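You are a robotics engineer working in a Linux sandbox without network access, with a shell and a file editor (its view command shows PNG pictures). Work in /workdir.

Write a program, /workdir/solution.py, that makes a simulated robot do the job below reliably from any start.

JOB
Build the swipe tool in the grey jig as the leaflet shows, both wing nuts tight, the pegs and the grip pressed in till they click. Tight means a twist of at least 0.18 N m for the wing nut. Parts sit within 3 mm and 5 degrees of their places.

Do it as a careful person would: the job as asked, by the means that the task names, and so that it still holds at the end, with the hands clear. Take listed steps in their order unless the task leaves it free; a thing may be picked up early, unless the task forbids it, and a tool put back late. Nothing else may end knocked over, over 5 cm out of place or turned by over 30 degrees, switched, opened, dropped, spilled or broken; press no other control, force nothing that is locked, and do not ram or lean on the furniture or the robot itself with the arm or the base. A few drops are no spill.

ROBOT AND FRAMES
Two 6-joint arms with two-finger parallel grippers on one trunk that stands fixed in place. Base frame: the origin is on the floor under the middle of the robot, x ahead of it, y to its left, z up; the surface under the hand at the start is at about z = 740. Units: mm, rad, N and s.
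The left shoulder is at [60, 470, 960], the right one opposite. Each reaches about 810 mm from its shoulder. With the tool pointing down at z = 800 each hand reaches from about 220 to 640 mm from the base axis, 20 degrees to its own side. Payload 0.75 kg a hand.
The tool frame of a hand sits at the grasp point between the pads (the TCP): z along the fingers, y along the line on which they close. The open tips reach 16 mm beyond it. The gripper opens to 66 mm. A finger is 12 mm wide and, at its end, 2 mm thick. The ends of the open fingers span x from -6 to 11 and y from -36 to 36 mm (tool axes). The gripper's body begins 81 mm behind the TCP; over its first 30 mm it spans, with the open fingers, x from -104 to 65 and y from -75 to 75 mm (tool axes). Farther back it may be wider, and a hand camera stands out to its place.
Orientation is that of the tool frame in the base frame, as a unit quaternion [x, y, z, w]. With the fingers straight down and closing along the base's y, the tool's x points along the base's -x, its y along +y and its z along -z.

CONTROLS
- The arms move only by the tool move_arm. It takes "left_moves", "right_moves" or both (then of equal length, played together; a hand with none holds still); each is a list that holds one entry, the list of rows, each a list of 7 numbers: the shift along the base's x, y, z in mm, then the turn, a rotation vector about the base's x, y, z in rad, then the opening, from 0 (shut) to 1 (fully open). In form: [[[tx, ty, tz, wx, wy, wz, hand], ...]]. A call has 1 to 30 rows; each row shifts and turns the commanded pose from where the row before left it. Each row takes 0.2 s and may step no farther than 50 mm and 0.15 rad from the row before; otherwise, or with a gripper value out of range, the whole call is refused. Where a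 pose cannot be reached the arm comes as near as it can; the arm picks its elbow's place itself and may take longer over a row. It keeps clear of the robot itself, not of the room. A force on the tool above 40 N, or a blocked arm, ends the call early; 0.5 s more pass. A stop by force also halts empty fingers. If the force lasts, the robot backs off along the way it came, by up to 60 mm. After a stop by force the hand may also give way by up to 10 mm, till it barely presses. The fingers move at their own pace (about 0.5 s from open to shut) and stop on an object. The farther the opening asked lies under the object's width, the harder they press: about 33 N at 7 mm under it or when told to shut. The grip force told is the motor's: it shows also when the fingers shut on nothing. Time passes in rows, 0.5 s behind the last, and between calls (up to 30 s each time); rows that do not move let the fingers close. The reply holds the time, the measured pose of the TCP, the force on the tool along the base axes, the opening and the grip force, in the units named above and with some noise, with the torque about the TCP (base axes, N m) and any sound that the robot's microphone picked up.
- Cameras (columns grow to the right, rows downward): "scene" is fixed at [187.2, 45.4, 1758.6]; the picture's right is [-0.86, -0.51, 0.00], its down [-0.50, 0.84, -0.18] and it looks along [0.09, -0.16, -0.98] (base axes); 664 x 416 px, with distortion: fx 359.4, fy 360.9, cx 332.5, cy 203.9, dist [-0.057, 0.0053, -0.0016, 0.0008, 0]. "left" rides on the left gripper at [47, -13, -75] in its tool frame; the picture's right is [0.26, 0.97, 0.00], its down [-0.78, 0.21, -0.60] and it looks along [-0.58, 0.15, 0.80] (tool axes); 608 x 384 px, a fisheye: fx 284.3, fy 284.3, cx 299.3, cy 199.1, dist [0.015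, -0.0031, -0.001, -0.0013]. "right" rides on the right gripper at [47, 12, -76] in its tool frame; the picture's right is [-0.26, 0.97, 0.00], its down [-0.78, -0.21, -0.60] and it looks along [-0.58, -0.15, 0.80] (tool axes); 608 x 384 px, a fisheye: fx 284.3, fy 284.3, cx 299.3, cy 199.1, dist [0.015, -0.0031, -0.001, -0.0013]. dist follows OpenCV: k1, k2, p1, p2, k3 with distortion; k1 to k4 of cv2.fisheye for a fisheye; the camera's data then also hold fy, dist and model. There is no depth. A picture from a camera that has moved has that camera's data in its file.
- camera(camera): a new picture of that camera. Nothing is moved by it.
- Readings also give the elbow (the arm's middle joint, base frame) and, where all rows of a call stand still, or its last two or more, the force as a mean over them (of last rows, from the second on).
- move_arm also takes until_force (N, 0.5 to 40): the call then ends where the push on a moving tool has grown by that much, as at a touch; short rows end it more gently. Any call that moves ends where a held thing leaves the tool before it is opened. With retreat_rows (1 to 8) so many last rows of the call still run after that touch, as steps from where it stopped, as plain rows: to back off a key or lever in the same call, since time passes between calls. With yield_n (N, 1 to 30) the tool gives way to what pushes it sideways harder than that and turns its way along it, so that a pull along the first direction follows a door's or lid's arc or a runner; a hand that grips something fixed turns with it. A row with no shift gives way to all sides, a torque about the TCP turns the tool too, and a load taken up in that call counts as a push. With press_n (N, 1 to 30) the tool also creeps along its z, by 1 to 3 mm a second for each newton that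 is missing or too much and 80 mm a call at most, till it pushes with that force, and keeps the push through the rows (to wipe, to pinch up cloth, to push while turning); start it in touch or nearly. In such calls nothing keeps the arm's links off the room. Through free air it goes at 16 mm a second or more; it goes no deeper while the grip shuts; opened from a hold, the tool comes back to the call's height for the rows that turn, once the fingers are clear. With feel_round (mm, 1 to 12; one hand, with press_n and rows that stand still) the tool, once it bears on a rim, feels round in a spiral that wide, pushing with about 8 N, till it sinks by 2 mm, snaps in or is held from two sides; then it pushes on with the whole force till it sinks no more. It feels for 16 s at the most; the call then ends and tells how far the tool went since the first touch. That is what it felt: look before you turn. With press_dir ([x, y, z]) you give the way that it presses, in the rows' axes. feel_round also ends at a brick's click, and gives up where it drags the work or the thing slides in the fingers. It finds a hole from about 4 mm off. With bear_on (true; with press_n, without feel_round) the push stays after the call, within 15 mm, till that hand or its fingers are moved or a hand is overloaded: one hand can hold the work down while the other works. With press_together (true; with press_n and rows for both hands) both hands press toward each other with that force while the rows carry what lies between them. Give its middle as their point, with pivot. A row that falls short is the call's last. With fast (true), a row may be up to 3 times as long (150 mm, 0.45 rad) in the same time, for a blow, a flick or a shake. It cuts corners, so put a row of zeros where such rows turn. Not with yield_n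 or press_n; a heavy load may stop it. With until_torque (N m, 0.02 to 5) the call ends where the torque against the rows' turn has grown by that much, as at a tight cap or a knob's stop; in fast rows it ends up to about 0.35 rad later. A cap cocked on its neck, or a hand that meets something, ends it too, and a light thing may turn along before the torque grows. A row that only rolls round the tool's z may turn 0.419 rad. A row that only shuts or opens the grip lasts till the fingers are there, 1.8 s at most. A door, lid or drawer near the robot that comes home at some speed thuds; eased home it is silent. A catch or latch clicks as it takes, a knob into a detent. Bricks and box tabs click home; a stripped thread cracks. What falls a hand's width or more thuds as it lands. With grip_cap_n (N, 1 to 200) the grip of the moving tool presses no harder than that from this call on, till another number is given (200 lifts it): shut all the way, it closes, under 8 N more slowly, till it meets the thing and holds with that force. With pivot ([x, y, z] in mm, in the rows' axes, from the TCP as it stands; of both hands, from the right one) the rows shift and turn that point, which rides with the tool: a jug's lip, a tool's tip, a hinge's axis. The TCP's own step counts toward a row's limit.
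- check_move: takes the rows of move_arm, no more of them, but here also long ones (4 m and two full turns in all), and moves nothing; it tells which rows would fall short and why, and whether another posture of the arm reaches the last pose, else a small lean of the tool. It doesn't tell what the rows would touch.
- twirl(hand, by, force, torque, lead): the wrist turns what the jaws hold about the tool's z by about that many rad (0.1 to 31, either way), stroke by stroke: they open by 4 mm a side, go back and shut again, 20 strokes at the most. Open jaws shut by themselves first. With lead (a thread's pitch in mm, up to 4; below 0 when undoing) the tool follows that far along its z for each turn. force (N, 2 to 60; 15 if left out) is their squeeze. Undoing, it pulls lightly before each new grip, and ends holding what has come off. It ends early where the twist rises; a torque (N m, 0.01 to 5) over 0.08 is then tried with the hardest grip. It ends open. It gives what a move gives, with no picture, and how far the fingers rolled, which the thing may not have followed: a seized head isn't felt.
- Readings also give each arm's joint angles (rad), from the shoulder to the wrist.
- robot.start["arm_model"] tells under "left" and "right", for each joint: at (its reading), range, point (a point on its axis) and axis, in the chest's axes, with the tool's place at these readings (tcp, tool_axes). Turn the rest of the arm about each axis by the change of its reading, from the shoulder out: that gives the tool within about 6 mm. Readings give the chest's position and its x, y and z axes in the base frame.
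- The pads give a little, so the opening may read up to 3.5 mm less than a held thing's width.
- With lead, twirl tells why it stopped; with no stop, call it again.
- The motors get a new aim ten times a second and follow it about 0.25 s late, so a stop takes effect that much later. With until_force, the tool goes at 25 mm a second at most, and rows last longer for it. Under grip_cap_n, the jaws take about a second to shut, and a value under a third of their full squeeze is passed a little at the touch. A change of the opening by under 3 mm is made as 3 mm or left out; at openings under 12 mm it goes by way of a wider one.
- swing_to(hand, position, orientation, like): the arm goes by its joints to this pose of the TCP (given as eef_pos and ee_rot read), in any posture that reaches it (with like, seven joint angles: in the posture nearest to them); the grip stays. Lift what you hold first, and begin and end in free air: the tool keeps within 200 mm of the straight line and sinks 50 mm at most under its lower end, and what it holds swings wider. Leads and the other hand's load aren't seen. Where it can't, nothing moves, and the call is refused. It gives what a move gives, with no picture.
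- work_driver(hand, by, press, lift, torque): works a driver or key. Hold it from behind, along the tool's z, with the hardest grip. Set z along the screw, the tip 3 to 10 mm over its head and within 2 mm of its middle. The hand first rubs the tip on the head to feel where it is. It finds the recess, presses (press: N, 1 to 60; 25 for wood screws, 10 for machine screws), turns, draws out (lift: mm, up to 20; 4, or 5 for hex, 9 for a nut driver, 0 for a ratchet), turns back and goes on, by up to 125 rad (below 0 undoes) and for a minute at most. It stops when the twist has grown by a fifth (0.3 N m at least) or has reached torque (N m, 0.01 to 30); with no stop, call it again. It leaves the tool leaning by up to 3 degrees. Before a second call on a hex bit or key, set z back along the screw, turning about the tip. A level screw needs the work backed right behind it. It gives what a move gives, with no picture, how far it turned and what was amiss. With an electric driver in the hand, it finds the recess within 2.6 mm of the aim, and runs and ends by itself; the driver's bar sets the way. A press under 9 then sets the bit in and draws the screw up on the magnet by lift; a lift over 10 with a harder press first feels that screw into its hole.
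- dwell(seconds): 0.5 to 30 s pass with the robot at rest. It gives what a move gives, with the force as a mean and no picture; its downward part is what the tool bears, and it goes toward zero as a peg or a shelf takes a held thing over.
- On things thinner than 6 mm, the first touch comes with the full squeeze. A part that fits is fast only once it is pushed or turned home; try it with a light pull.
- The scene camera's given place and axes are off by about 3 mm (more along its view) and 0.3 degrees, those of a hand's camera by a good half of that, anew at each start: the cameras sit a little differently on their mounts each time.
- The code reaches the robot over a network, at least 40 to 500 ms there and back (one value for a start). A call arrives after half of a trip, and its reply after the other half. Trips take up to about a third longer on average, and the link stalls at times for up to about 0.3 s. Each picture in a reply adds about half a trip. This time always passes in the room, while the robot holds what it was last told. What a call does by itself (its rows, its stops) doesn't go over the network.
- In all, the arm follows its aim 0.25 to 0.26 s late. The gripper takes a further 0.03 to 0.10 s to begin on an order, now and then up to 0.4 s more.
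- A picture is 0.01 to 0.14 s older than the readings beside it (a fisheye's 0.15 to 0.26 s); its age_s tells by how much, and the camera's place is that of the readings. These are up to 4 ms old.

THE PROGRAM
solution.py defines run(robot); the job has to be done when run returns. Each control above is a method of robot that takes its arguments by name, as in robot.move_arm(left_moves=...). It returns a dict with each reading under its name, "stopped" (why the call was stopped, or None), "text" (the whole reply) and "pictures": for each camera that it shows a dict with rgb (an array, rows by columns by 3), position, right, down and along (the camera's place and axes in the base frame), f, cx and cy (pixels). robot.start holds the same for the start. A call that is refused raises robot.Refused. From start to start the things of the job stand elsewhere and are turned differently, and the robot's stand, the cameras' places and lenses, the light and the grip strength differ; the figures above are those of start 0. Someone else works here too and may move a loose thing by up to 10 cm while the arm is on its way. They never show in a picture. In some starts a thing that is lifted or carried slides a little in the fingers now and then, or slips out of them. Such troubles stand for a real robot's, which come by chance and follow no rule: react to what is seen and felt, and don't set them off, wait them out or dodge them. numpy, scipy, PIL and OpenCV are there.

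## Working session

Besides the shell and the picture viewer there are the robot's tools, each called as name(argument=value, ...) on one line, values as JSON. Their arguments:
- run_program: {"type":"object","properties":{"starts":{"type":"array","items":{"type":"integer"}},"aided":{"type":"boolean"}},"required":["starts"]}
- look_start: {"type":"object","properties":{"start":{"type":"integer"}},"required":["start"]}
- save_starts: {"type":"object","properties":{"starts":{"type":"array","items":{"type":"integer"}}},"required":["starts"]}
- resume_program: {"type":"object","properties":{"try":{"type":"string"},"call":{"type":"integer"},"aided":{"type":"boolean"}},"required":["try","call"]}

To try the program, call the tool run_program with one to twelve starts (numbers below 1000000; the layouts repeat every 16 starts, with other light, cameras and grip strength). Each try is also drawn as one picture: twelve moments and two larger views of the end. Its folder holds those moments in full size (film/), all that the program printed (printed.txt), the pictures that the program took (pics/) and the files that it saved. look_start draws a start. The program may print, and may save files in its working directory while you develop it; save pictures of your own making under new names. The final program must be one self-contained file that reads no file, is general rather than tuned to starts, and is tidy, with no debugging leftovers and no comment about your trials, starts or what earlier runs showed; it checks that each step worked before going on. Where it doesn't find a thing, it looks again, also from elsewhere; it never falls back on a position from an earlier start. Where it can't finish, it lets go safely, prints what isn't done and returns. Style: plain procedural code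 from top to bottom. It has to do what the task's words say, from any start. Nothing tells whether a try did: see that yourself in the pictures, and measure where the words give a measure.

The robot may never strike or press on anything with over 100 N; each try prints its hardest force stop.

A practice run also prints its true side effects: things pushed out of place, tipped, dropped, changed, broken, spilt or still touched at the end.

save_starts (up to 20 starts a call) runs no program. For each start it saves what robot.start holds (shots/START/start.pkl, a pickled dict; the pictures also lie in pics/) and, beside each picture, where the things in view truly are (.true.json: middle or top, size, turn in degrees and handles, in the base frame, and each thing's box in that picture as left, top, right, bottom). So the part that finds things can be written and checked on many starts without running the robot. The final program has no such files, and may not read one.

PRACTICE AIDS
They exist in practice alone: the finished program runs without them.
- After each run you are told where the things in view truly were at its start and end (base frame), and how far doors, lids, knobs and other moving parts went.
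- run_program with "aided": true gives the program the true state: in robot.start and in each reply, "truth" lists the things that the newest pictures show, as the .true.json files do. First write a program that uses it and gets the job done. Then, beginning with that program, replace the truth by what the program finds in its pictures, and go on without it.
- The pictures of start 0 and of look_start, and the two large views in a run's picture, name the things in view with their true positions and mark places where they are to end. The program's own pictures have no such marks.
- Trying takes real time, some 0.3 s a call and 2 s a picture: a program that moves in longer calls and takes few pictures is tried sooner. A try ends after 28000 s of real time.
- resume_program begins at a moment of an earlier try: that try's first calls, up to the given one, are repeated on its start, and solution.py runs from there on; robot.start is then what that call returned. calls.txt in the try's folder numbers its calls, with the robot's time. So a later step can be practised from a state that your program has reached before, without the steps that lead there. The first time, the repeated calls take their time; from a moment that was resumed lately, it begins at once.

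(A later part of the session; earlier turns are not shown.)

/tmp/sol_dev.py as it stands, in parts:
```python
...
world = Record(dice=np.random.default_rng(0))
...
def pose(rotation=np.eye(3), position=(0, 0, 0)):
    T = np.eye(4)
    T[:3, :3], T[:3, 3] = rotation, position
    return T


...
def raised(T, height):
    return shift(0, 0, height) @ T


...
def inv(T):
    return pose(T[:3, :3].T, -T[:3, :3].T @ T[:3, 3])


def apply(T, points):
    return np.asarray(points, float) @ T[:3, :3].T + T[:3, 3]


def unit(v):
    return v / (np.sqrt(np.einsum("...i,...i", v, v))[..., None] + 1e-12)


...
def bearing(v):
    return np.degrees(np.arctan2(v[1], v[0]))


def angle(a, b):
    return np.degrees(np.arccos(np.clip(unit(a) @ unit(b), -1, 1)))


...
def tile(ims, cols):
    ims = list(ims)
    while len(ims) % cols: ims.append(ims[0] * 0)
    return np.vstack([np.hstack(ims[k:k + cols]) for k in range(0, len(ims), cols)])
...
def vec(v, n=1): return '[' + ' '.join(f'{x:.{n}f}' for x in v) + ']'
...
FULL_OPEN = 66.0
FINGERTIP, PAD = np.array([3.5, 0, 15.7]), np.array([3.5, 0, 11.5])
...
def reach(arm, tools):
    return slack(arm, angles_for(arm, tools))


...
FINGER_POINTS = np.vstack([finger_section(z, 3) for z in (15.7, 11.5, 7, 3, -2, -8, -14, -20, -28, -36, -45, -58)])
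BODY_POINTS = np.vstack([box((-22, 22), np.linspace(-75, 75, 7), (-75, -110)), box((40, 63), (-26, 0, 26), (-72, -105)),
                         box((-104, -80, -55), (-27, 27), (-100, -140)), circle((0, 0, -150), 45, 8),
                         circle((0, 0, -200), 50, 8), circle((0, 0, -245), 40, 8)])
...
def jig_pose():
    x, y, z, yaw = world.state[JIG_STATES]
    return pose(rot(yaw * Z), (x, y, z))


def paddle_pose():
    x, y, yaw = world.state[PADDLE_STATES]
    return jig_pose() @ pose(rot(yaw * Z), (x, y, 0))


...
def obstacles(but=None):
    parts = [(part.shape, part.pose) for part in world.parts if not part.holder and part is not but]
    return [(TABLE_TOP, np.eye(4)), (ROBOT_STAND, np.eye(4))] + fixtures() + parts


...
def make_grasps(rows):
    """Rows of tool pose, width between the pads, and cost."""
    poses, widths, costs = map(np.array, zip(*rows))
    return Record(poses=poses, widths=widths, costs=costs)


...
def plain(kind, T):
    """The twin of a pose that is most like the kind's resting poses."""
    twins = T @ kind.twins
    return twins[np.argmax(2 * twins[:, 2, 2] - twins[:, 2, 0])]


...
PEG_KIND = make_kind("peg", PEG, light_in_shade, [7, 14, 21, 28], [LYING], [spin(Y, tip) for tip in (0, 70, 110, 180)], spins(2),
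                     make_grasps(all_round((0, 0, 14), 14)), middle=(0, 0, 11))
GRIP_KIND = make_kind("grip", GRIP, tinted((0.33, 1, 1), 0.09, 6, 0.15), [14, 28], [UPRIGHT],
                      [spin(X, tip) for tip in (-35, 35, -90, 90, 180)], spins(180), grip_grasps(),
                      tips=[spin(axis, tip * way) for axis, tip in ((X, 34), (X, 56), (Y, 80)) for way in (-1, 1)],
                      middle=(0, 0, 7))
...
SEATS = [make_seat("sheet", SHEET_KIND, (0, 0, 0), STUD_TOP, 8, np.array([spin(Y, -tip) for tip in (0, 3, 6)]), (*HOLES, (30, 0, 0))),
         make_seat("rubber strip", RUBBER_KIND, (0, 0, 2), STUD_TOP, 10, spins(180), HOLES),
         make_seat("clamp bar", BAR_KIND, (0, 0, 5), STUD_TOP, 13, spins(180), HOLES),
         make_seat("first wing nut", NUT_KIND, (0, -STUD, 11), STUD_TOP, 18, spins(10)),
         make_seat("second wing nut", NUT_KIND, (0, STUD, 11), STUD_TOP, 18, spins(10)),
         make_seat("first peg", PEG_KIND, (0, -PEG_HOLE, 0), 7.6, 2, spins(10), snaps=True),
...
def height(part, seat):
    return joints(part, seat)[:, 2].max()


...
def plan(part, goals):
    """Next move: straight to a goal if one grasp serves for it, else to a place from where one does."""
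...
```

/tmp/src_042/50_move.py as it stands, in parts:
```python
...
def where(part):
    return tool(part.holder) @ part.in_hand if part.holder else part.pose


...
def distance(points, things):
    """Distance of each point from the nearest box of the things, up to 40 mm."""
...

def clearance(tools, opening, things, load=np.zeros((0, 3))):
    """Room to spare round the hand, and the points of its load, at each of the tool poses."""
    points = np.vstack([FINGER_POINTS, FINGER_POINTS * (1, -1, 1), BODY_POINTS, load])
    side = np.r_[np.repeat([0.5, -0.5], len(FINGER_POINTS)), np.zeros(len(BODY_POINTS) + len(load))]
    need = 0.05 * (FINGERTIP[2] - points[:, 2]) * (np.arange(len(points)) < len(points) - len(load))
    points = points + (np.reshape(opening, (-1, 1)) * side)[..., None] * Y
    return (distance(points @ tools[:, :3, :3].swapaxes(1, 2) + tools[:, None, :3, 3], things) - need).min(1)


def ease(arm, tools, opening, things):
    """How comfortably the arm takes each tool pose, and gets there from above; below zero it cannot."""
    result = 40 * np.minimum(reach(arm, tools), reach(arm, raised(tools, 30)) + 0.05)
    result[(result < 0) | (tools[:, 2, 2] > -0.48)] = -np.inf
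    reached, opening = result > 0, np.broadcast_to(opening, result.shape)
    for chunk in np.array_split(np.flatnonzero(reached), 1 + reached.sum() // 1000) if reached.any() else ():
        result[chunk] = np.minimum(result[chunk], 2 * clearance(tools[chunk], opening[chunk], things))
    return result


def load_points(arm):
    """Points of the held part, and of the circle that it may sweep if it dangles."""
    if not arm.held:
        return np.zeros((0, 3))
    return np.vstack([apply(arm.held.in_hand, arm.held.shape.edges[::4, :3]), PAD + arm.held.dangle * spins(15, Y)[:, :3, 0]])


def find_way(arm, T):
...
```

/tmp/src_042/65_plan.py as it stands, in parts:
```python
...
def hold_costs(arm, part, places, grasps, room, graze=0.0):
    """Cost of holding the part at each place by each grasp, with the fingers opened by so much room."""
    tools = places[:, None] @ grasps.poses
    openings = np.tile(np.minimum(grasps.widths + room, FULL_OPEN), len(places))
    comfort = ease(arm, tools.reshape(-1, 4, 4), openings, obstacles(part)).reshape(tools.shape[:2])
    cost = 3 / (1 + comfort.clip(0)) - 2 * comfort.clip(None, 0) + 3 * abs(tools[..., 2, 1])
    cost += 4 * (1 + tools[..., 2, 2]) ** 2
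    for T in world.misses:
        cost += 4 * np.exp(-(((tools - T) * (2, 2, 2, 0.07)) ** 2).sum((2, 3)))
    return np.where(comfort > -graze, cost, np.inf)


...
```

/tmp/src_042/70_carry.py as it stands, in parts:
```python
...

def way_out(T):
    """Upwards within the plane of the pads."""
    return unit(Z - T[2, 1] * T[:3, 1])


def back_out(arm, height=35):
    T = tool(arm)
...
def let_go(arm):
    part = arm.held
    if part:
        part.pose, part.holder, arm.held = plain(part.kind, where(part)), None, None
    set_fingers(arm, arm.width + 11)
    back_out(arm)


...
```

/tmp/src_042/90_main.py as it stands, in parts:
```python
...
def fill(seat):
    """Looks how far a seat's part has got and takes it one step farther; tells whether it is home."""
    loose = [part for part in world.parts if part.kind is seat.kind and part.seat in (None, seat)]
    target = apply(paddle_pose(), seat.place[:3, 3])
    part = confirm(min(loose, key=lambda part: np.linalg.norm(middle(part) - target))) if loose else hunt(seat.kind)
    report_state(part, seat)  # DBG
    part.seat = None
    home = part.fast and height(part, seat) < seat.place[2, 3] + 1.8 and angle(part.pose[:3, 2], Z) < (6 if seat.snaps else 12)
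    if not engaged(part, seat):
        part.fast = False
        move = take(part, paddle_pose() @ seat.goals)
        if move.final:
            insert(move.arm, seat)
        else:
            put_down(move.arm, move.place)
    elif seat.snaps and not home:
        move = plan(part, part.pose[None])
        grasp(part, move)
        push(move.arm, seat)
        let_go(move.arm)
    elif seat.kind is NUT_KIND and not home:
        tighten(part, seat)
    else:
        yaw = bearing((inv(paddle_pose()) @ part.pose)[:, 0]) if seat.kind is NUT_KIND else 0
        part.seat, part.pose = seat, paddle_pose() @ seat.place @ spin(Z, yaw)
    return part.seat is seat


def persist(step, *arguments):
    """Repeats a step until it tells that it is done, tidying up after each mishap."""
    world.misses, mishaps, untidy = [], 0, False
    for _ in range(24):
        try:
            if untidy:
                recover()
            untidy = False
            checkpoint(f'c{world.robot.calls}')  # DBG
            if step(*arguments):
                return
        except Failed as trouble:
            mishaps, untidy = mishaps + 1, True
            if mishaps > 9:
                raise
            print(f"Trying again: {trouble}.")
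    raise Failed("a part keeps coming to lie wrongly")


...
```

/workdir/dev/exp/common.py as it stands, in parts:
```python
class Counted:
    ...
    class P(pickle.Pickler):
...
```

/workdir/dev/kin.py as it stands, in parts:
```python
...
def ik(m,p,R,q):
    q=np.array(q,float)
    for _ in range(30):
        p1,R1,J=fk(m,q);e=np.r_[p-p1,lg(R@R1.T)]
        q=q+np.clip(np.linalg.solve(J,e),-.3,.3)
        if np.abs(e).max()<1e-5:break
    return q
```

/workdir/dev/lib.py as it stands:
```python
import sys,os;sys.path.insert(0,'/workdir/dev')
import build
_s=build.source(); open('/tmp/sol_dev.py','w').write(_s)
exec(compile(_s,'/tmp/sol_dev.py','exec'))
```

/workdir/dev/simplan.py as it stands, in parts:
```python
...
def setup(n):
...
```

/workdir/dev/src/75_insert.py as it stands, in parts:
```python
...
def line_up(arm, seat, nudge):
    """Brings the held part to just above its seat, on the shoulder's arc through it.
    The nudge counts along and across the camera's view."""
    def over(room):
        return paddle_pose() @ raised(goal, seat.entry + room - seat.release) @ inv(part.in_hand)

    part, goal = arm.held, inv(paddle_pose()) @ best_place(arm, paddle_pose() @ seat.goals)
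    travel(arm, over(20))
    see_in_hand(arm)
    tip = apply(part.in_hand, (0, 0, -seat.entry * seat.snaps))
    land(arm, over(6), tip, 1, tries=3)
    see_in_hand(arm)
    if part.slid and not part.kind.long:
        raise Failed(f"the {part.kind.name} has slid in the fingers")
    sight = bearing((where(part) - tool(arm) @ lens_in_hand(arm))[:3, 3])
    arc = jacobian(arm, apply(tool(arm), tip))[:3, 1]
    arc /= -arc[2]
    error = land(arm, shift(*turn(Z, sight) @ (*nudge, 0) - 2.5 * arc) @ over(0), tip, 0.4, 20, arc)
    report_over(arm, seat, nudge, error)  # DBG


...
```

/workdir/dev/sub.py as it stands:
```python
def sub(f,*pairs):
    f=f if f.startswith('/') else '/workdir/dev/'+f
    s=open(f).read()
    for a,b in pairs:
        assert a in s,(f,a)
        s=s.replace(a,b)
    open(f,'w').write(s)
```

```bash
cd /workdir/dev && cat > /tmp/ed.py <<'E'
from sub import sub
sub('src/65_plan.py',
('''    """Cost of holding the part at each place by each grasp, with the fingers opened by so much room."""
    tools = places[:, None] @ grasps.poses
    openings = np.tile(np.minimum(grasps.widths + room, FULL_OPEN), len(places))
''','''    """Cost of holding the part at each place by each grasp, with the fingers shut on it, and opened by so much room."""
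    tools = places[:, None] @ grasps.poses
    openings = np.tile(np.minimum(grasps.widths[:, None] + (0, room), FULL_OPEN), (len(places), 1))
'''))
sub('src/50_move.py',
('''def clearance(tools, opening, things, load=np.zeros((0, 3))):
    """Room to spare round the hand, and the points of its load, at each of the tool poses."""
    points = np.vstack([FINGER_POINTS, FINGER_POINTS * (1, -1, 1), BODY_POINTS, load])
    side = np.r_[np.repeat([0.5, -0.5], len(FINGER_POINTS)), np.zeros(len(BODY_POINTS) + len(load))]
    need = 0.05 * (FINGERTIP[2] - points[:, 2]) * (np.arange(len(points)) < len(points) - len(load))
    points = points + (np.reshape(opening, (-1, 1)) * side)[..., None] * Y
    return (distance(points @ tools[:, :3, :3].swapaxes(1, 2) + tools[:, None, :3, 3], things) - need).min(1)


def ease(arm, tools, opening, things):
    """How comfortably the arm takes each tool pose, and gets there from above; below zero it cannot."""
    result = 40 * np.minimum(reach(arm, tools), reach(arm, raised(tools, 30)) + 0.05)
    result[(result < 0) | (tools[:, 2, 2] > -0.48)] = -np.inf
    reached, opening = result > 0, np.broadcast_to(opening, result.shape)
    for chunk in np.array_split(np.flatnonzero(reached), 1 + reached.sum() // 1000) if reached.any() else ():
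        result[chunk] = np.minimum(result[chunk], 2 * clearance(tools[chunk], opening[chunk], things))
    return result
''','''def clearance(tools, opening, things, load=np.zeros((0, 3))):
    """Room to spare round the hand, and the points of its load, at each of the tool poses."""
    points = np.vstack([FINGER_POINTS, FINGER_POINTS * (1, -1, 1), BODY_POINTS, load])
    side = np.r_[np.repeat([0.5, -0.5], len(FINGER_POINTS)), np.zeros(len(BODY_POINTS) + len(load))]
    need = 0.05 * (FINGERTIP[2] - points[:, 2]) * (np.arange(len(points)) < len(points) - len(load))
    points = points + (np.reshape(opening, (-1, 1)) * side)[..., None] * Y
    return (distance(points @ tools[:, :3, :3].swapaxes(1, 2) + tools[:, None, :3, 3], things) - need).min(1)


def way_out(T):
    """Upwards within the plane of the pads."""
    return unit(Z - T[..., 2, 1:2] * T[..., :3, 1])


def ease(arm, tools, openings, things):
    """How comfortably the arm takes each tool pose, at all its openings, and gets there from above; below zero it cannot."""
    above = tools.copy()
    above[:, :3, 3] += 35 * way_out(tools)
    result = 40 * np.minimum(reach(arm, tools), reach(arm, above) + 0.05)
    result[(result < 0) | (tools[:, 2, 2] > -0.48)] = -np.inf
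    for opening in (openings + np.zeros((len(tools), 1))).T:
        open_ones = np.flatnonzero(result > -10)
        for chunk in np.split(open_ones, range(1000, len(open_ones), 1000)) if len(open_ones) else ():
            result[chunk] = np.minimum(result[chunk], 2 * clearance(tools[chunk], opening[chunk], things))
    return result
'''))
sub('src/70_carry.py',
('''def way_out(T):
    """Upwards within the plane of the pads."""
    return unit(Z - T[2, 1] * T[:3, 1])


''',''),
('''        part.pose, part.holder, arm.held = plain(part.kind, where(part)), None, None
''','''        part.pose, part.holder, arm.held = plain(part.kind, where(part) if arm.width > 1 else part.pose), None, None
'''))
sub('src/75_insert.py',
('''- 2.5 * arc) @ over(0), tip, 0.4, 20, arc)''','''- 3.5 * arc) @ over(0), tip, 0.6 if seat.snaps else 0.4, 20, arc)'''))
sub('src/90_main.py',
('''    home = part.fast and height(part, seat) < seat.place[2, 3] + 1.8 and angle(part.pose[:3, 2], Z) < (6 if seat.snaps else 12)
''','''    upright = angle(part.pose[:3, 2], Z) < {PEG_KIND.name: 4.5, GRIP_KIND.name: 6}.get(seat.kind.name, 12)
    home = part.fast and upright and height(part, seat) < seat.place[2, 3] + 1.8
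'''),
('range(24)','range(30)'),('mishaps > 9','mishaps > 12'))
E
PYTHONPATH=. python3 /tmp/ed.py; cat simplan.py | head -60; time python3 simplan.py "range(16)" 2>&1 | cut -c1-220
```

```text
exec(open('/workdir/dev/lib.py').read())
exec(open('/workdir/dev/exp/common.py').read())
KINDS={'swipe sheet': SHEET_KIND, 'rubber strip': RUBBER_KIND, 'clamp bar': BAR_KIND, 'wing nut': NUT_KIND, 'guide peg': PEG_KIND, 'teal grip': GRIP_KIND}
def setup(n):
    s=pickle.load(open(f'/workdir/shots/{n}/start.pkl','rb')); start_calibration()
    world.arms=[make_arm(a,i,s) for i,a in enumerate(('left','right'))]; world.jig_found=True; world.parts=[]; world.furniture=[]
    seen={}
    for c in ('scene','left','right'):
        for t in json.load(open(f'/workdir/shots/{n}/pics/000_{c}.true.json'))['things']: seen[(t['name'],tuple(t['centre']))]=t
    things=list(seen.values()); c=[t for t in things if t['name']=='swipe paddle'][0]['centre']
    world.state[JIG_STATES]=c[0]+67.5,c[1],760,0
    if not any(t['name']=='leaflet' for t in things): things.append(dict(name='leaflet',centre=[c[0]+310,c[1]+80,873],yaw=-90))
    for t in things:
        flat=pose(turn(Z,t.get('yaw',0)+90),(*t['centre'][:2],740))
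        if t['name'] in KINDS:
            T=truth_pose(t,np.eye(4))
            if t['name']=='teal grip' and t['tilt']: T=T@shift(0,0,4)@spin(X,t['tilt'])@shift(0,0,-4)
            world.parts.append(Record(name=t['name'],kind=KINDS[t['name']],shape=SHAPES()[t['name']],pose=plain(KINDS[t['name']],T),holder=None,seat=None))
        if t['name']=='leaflet': world.furniture.append(Record(shape=LEAFLET,pose=flat@shift(-96,0,0)@spin(Y,36)))
        if t['name']=='strip rest': world.furniture.append(Record(shape=REST,pose=flat))
        if t['name']=='parts block': world.furniture.append(Record(shape=BLOCK,pose=flat))

def route(part,seat):
    out=[]; p0=apply(part.pose,part.kind.middle)[:2].round().astype(int); t0=time.time()
    for k in range(4):
        try: m=plan(part,paddle_pose()@seat.goals)
        except Failed as e: out.append('FAIL'); break
        lean=lambda T: round(angle((T@m.grasp)[:3,2],-Z))
        out.append(f"{m.arm.name[0]}{'~' if m.loose else ''} c{m.cost:.1f} {lean(part.pose)}>{lean(m.place)}"+('' if m.final else f" @{vec(apply(inv(jig_pose())@m.place,part.kind.middle)[:2],0)}t{angle(m.place[:3,2],Z):.0f}"))
        part.pose=plain(part.kind,m.place)
        if m.final: break
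        if part.kind is NUT_KIND and m.place[2,2]>.8: part.pose=shift(*m.place[:2,3],apply(m.place,part.kind.points)[:,2].min())@spin(Z,bearing(m.place[:,1])-90)
    part.pose=paddle_pose()@seat.place; part.seat=seat
    return bool(len(out)>1 or 'FAIL' in out or m.cost>4)*f"  {part.kind.name[:6]} {p0} {' | '.join(out)} ({time.time()-t0:.0f}s)\n"
if __name__=='__main__':
  for n in eval(sys.argv[1]):
    setup(n); text=''
    for seat in SEATS:
        loose=[p for p in world.parts if p.kind is seat.kind and not p.seat]
        if loose: text+=route(min(loose,key=lambda p:np.linalg.norm(middle(p)-apply(paddle_pose(),seat.place[:3,3]))),seat)
    print(f'L{n}',text,end='' if text else '\n',flush=True)
L0   wing n [ 328 -292] r~ c7.8 20>50 @[-70 -62]t20 | r c0.4 15>15 (4s)
  wing n [ 277 -307] r~ c9.7 0>56 @[-100 62]t34 | r c0.4 20>20 (4s)
  peg [ 428 -200] r c7.2 20>0 @[-70 -62]t90 | r c2.7 30>60 (6s)
  peg [ 307 -200] r c6.9 16>5 @[-70 -62]t90 | r c3.0 30>60 (6s)
L1   wing n [ 588 -126] r~ c15.8 20>20 @[-70 -62]t90 | l~ c7.9 20>50 @[-70 62]t20 | l c0.5 20>20 (7s)
  wing n [334 -65] l~ c8.0 30>40 @[-70 62]t20 | l c0.4 15>15 (4s)
  peg [ 473 -172] r c6.7 0>0 @[-100 -62]t90 | r c2.7 30>60 (4s)
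  peg [ 447 -266] r c7.4 5>5 @[-100 -62]t90 | l c2.6 30>60 (5s)
L2   sheet [479 206] l c15.6 40>40 @[-90 0]t0 | r c7.3 40>40 (4s)
  rubber [475 146] l c8.4 30>30 @[-90 0]t0 | r c3.2 40>40 (3s)
  clamp  [471  93] l~ c12.9 40>40 @[-90 0]t0 | r c6.0 45>45 (5s)
  wing n [ 397 -281] r~ c8.0 20>50 @[-70 -62]t20 | r c0.6 25>25 (3s)
  wing n [ 426 -366] r~ c8.3 20>50 @[-70 -62]t20 | r c0.9 35>35 (2s)
  peg [ 688 -288] r~ c11.3 20>20 @[-70 -62]t90 | r c2.7 30>60 (1s)
  grip [ 618 -226] r~ c18.9 20>20 @[-100 -62]t34 | r c4.3 35>10 (2s)
L3   wing n [ 322 -236] r~ c8.0 0>56 @[-70 -62]t34 | r c0.5 20>20 (3s)
  wing n [ 425 -373] r~ c8.0 20>50 @[-70 62]t20 | l c0.6 25>25 (4s)
  peg [ 600 -206] r c7.6 10>10 @[-70 -62]t90 | r c2.7 30>60 (4s)
L4   sheet [473 213] l c5.5 25>25 @[-90 0]t0 | r c1.3 30>30 (3s)
  rubber [461 154] l c20.1 25>25 @[-90 0]t0 | r c2.2 20>20 (4s)
  clamp  [451 102] l~ c20.9 10>10 @[-100 62]t0 | r c5.5 20>20 (7s)
  wing n [ 349 -184] r~ c7.9 20>50 @[-70 -62]t20 | r c0.5 20>20 (3s)
  wing n [ 596 -378] r~ c8.2 0>56 @[-70 -62]t34 | r c0.6 25>25 (2s)
  peg [ 618 -269] r c8.0 0>0 @[-70 -62]t90 | r c2.7 30>60 (3s)
L5   sheet [473 172] l c4.7 35>35 @[-90 -0]t0 | r c0.7 5>5 (3s)
  rubber [476 112] l c20.0 30>30 @[-90 0]t0 | r c2.0 0>0 (4s)
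  clamp  [478  59] r c6.7 45>45 (5s)
  wing n [ 452 -255] r~ c15.9 0>0 @[-70 -62]t90 | r~ c7.8 20>50 @[-70 -62]t20 | r c0.4 15>15 (8s)
  wing n [ 554 -380] r~ c15.3 0>0 @[-70 -62]t90 | r~ c7.9 20>50 @[-70 -62]t20 | r c0.4 20>20 (8s)
  peg [569 -52] r c8.2 20>20 @[-70 -62]t90 | r c2.7 30>60 (4s)
  peg [ 575 -414] r c6.9 0>0 @[-70 -62]t90 | r c2.9 30>60 (5s)
L6   wing n [535 -83] r~ c15.8 10>10 @[-100 -62]t90 | l~ c7.9 20>50 @[-70 62]t20 | l c0.5 20>20 (6s)
  wing n [321 210] l~ c8.1 30>40 @[-70 62]t20 | l c0.4 15>15 (3s)
  peg [ 565 -148] r c7.2 5>5 @[-100 -62]t90 | l c3.3 35>55 (4s)
L7   wing n [ 437 -335] r~ c7.9 20>50 @[-70 -62]t20 | r c0.5 20>20 (4s)
  wing n [ 342 -308] r~ c9.6 0>23 @[-70 62]t34 | l c0.6 25>25 (5s)
  peg [ 298 -222] r c4.4 30>60 (0s)
  grip [ 668 -279] r~ c10.1 30>30 @[-100 -62]t0 | r c0.9 0>0 (6s)
L8   sheet [331 191] l c4.2 25>25 @[-90 0]t0 | r c0.8 15>15 (5s)
  wing n [ 552 -272] r~ c8.7 10>46 @[-70 -62]t34 | r c0.4 15>15 (3s)
  wing n [ 297 -138] r~ c7.9 20>50 @[-70 -62]t20 | r c0.5 20>20 (4s)
  peg [ 523 -393] r c7.3 0>0 @[-70 -62]t90 | r c2.7 30>60 (4s)
  grip [557 -11] l~ c12.0 50>50 @[-100 -62]t34 | r c3.9 34>0 (5s)
L9   wing n [ 475 -157] r~ c12.7 30>54 @[-70 -62]t34 | r c0.5 20>20 (3s)
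  wing n [ 395 -368] r~ c8.0 20>50 @[-70 62]t20 | l c0.6 25>25 (4s)
  grip [ 647 -258] r~ c9.5 30>30 @[-100 -62]t0 | r c0.9 0>0 (5s)
L10   wing n [ 424 -119] r~ c12.9 10>10 @[-100 -62]t79 | r~ c7.8 10>49 @[-70 -62]t20 | r c0.7 30>30 (7s)
  wing n [ 489 -275] r~ c8.0 20>50 @[-100 62]t20 | l c0.6 25>25 (3s)
  peg [602 -62] r~ c12.2 30>30 @[-70 -62]t90 | l c2.7 30>60 (2s)
L11   wing n [633 -50] r~ c16.3 40>40 @[-70 -62]t90 | l~ c8.4 40>50 @[-100 -62]t0 | r c0.7 30>30 (4s)
  wing n [335 -67] r~ c8.1 20>50 @[-100 62]t20 | l c0.6 25>25 (3s)
  peg [ 578 -289] r c6.6 0>0 @[-100 -62]t90 | r c2.7 30>60 (3s)
  peg [ 404 -312] r c7.2 10>10 @[-70 -62]t90 | l c2.7 30>60 (3s)
L12   wing n [590 -80] r~ c14.9 30>30 @[-70 -62]t78 | r~ c7.8 30>48 @[-70 -62]t0 | r c0.7 30>30 (6s)
  wing n [ 517 -124] r~ c9.1 30>54 @[-100 62]t34 | l c0.6 25>25 (2s)
  peg [ 551 -291] r c6.9 0>0 @[-100 -62]t90 | l c2.7 30>60 (4s)
L13   wing n [356 -85] r~ c8.1 20>50 @[-70 -62]t20 | r c0.7 30>30 (3s)
  wing n [ 391 -229] r~ c16.8 10>10 @[-100 -62]t93 | l~ c8.2 20>53 @[-70 62]t20 | l c0.6 25>25 (5s)
  peg [ 384 -171] r~ c8.8 0>0 @[-100 -62]t90 | r c2.7 30>60 (3s)
  peg [ 341 -200] r c6.9 0>0 @[-100 -62]t90 | l c2.7 30>60 (3s)
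L14   sheet [444 156] l c4.6 35>35 @[-90 -0]t0 | r c0.7 5>5 (4s)
  wing n [ 556 -306] r~ c15.5 0>0 @[-70 -62]t90 | r~ c7.8 20>50 @[-70 -62]t20 | r c0.4 15>15 (7s)
  wing n [ 328 -425] r~ c7.9 20>50 @[-70 -62]t20 | r c0.4 20>20 (3s)
  peg [553 -77] r c11.4 15>15 @[-70 -62]t90 | r c2.7 30>60 (4s)
L15   wing n [590 -98] r~ c10.9 30>29 @[-70 -62]t34 | r c0.5 20>20 (3s)
  wing n [ 505 -312] r~ c8.0 20>50 @[-70 62]t20 | l c0.6 25>25 (3s)
  peg [ 562 -214] r c7.3 0>0 @[-70 -62]t90 | r c2.7 30>60 (4s)
real	4m39.008s
user	8m28.947s
sys	0m3.105s
```

```bash
cd /workdir/dev && cat > /tmp/t6.py <<'E'
__name__='x'
exec(open('/workdir/dev/simplan.py').read())
for n in (2,4,5,14):
    setup(n)
    for seat in SEATS[:3]:
        part=[p for p in world.parts if p.kind is seat.kind][0]
        for k in range(3):
            m=plan(part,paddle_pose()@seat.goals); g=make_grasps([(m.grasp,m.width,0)])
            def comf(P):
                T=(P@m.grasp)[None]; return f"reach {40*reach(m.arm,T)[0]:.1f} clear {2*clearance(T,m.width,obstacles(part))[0]:.1f}/{2*clearance(T,m.width+10,obstacles(part))[0]:.1f} lean {angle(T[0,:3,2],-Z):.0f}"
            print(n,seat.name[:5],m.arm.name[0],f'{m.cost:.1f}','loose'*m.loose,vec(apply(m.grasp,PAD),0),'|',comf(part.pose),'|',comf(m.place),vec((inv(jig_pose())@m.place)[:3,3],0),round(bearing(m.place[:,0])))
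            part.pose=plain(part.kind,m.place)
            if m.final: break
        part.pose=paddle_pose()@seat.place; part.seat=seat
E
python3 /tmp/t6.py
```

```text
2 sheet l 15.6  [16 27 2] | reach 8.6 clear 7.9/7.9 lean 40 | reach 1.1 clear 8.4/0.2 lean 40 [-106 0 0] 0
2 sheet r 7.3  [16 -39 2] | reach 15.8 clear 8.4/8.4 lean 40 | reach 2.6 clear 6.9/8.0 lean 40 [0 0 8] 0
2 rubbe l 8.4  [0 26 2] | reach 10.3 clear 11.4/11.4 lean 30 | reach 3.6 clear 4.6/3.5 lean 30 [-90 0 0] 15
2 rubbe r 3.2  [0 -26 2] | reach 10.4 clear 7.3/6.5 lean 40 | reach 3.7 clear 6.4/6.4 lean 40 [0 0 10] 0
2 clamp l 12.9 loose [-0 4 7] | reach 14.3 clear 33.0/33.0 lean 40 | reach 4.7 clear 3.0/3.0 lean 40 [-90 0 0] 60
2 clamp r 6.0  [0 4 7] | reach 6.7 clear 2.1/2.1 lean 45 | reach 1.4 clear 16.9/22.0 lean 45 [0 0 13] 180
4 sheet l 5.5  [16 -0 1] | reach 5.6 clear 22.6/17.2 lean 25 | reach 2.1 clear 8.6/8.6 lean 25 [-82 14 0] -120
4 sheet r 1.3  [16 -0 2] | reach 10.6 clear 8.5/8.5 lean 30 | reach 4.9 clear 8.5/8.5 lean 30 [0 0 8] 0
4 rubbe l 20.1  [-0 26 1] | reach 7.9 clear 11.9/11.9 lean 25 | reach 4.0 clear 8.6/8.6 lean 25 [-90 0 0] 0
4 rubbe r 2.2  [-0 -26 1] | reach 16.2 clear 8.7/8.7 lean 20 | reach 6.7 clear 6.7/6.7 lean 20 [0 0 10] 0
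4 clamp l 20.9 loose [0 0 6] | reach 15.1 clear 33.4/33.4 lean 10 | reach 4.3 clear 1.4/1.4 lean 10 [-100 62 -9] 60
4 clamp r 5.5  [0 1 6] | reach 2.3 clear 0.5/0.5 lean 20 | reach 4.2 clear 17.2/22.3 lean 20 [0 0 13] 180
5 sheet l 4.7  [16 1 2] | reach 11.4 clear 20.3/13.9 lean 35 | reach 3.6 clear 8.4/8.4 lean 35 [-98 -14 0] 60
5 sheet r 0.7  [16 0 0] | reach 16.0 clear 8.9/8.9 lean 5 | reach 8.6 clear 8.9/8.9 lean 5 [0 0 8] 0
5 rubbe l 20.0  [0 26 2] | reach 16.5 clear 11.3/11.3 lean 30 | reach 5.2 clear 8.5/8.5 lean 30 [-90 0 0] 0
5 rubbe r 2.0  [0 -26 -0] | reach 18.2 clear 9.0/9.0 lean 0 | reach 10.5 clear 7.0/7.0 lean 0 [0 0 10] 0
5 clamp r 6.7  [-0 11 2] | reach 0.3 clear 14.3/14.3 lean 45 | reach 18.1 clear 8.0/12.3 lean 45 [0 0 13] 180
14 sheet l 4.6  [16 1 2] | reach 18.7 clear 19.7/13.3 lean 35 | reach 3.6 clear 8.4/8.4 lean 35 [-98 -14 0] 60
14 sheet r 0.7  [16 0 0] | reach 16.1 clear 8.9/8.9 lean 5 | reach 8.7 clear 8.9/8.9 lean 5 [0 0 8] 0
14 rubbe r 3.3  [0 26 2] | reach 2.9 clear 6.7/6.7 lean 40 | reach 18.3 clear 6.4/6.4 lean 40 [0 0 10] 180
14 clamp r 1.3  [-0 -1 2] | reach 4.7 clear 22.5/22.5 lean 30 | reach 15.9 clear 8.2/12.5 lean 30 [0 0 13] 180
```

```bash
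cd /workdir/dev && wc -l src/* && cat build.py && cat exp/full.py && cat brief.sh
```

```text
   29 src/00_head.py
   79 src/10_math.py
  256 src/20_arm.py
  172 src/30_cam.py
   29 src/35_shapes.py
   58 src/36_parts.py
   29 src/37_hand.py
  114 src/40_calib.py
   83 src/42_search.py
   69 src/45_find.py
  114 src/50_move.py
   68 src/55_survey.py
  108 src/60_grasp.py
   32 src/61_seats.py
  123 src/62_stock.py
   80 src/64_locate.py
  118 src/65_plan.py
  119 src/70_carry.py
   74 src/75_insert.py
  135 src/80_nut.py
   83 src/90_main.py
 1972 total
import sys,glob,os,re
def resume():
    if len(sys.argv)<4: return 'RESUME = None'
    import zlib,base64
    if sys.argv[2].endswith('.pkl'): return 'RESUME = %r, %s'%(base64.b64encode(zlib.compress(open(sys.argv[2],'rb').read())).decode(),sys.argv[3])
    folder=sorted(glob.glob('/workdir/runs/'+sys.argv[2]+'*'),key=len)[0]
    call=int(re.findall(r'== checkpoint %s call (\d+)'%sys.argv[3],open(folder+'/debug.txt').read())[-1])
    print('resume',os.path.basename(folder),'call',call)
    return 'RESUME = %r, %d'%(base64.b64encode(zlib.compress(open(folder+'/cp_%s.pkl'%sys.argv[3],'rb').read())).decode(),call)
def source(exp=None,final=False,upto='99'):
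    d=os.path.dirname(os.path.abspath(__file__))
    parts=[open(f).read().strip('\n') for f in sorted(glob.glob(d+'/src/*.py')) if os.path.basename(f)[:2]<=upto]
    if not final: parts.insert(2,open(d+'/dbg.py').read())
    if exp: parts.append(resume());parts.append(open(d+'/exp/common.py').read());parts.append(open(d+'/exp/'+exp+'.py').read())
    s='\n\n\n'.join(parts)+'\n'
    if final: s=''.join(l for l in s.splitlines(True) if '# DBG' not in l)
    return s
if __name__=='__main__':
    a=sys.argv[1] if len(sys.argv)>1 else None
    s=source(None,True) if a=='final' else source(a)
    compile(s,'solution.py','exec');open('/workdir/solution.py','w').write(s);print(len(s.splitlines()),'lines')
@guarded
def run(robot):
    begin(robot)
    try:
        if not RESUME:
            world.tag = 'cal'
            for arm in world.arms: calibrate_arm(arm)
            pin_jig(); world.tag = 'survey'; take_stock(); checkpoint('stock')
        if not any(p.seat for p in world.parts): persist(clear_the_way)
        for k, seat in enumerate(SEATS):
            if not any(p.seat is seat for p in world.parts):
                persist(fill, seat); checkpoint(f's{k}')
        for seat in SEATS[-3:-1]: persist(fill, seat)
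        say('built', world.reply['time_s'], 'calls', world.robot.calls, 'views', len(VIEWS), 'cpu', round(time.process_time()))
    except (Failed, robot.Refused) as trouble:
        say('GIVEN UP', world.tag, trouble)
    recover()
    for arm in world.arms: park(arm)
#!/bin/bash
# brief.sh RUNFOLDER : one line per event
grep -v '^         ~\|checkpoint\|  hand \|at grasp\|   width\|  hover \|felt\|   put \|nut match\|over release\|over down' $1/debug.txt | awk '
/ locate /{ if ($0 ~ /belief [01]\.[0-3]/ || $0 ~ /belief 0/) {low++}; next}
/stroke/{ns++; last=$0; next}
{ if (ns) {print "     " ns " strokes; last:" substr(last, index(last,"stroke")+6, 120); ns=0}
  if (low) {print "     (" low " weak locates)"; low=0} }
/push /{p=p " " $2 ":" $5; if ($NF ~ /snap/) p=p "!"; next}
{ if (p) {gsub(/\]/,"",p); print "     push" p; p=""}; print substr($0,1,110)}'
```

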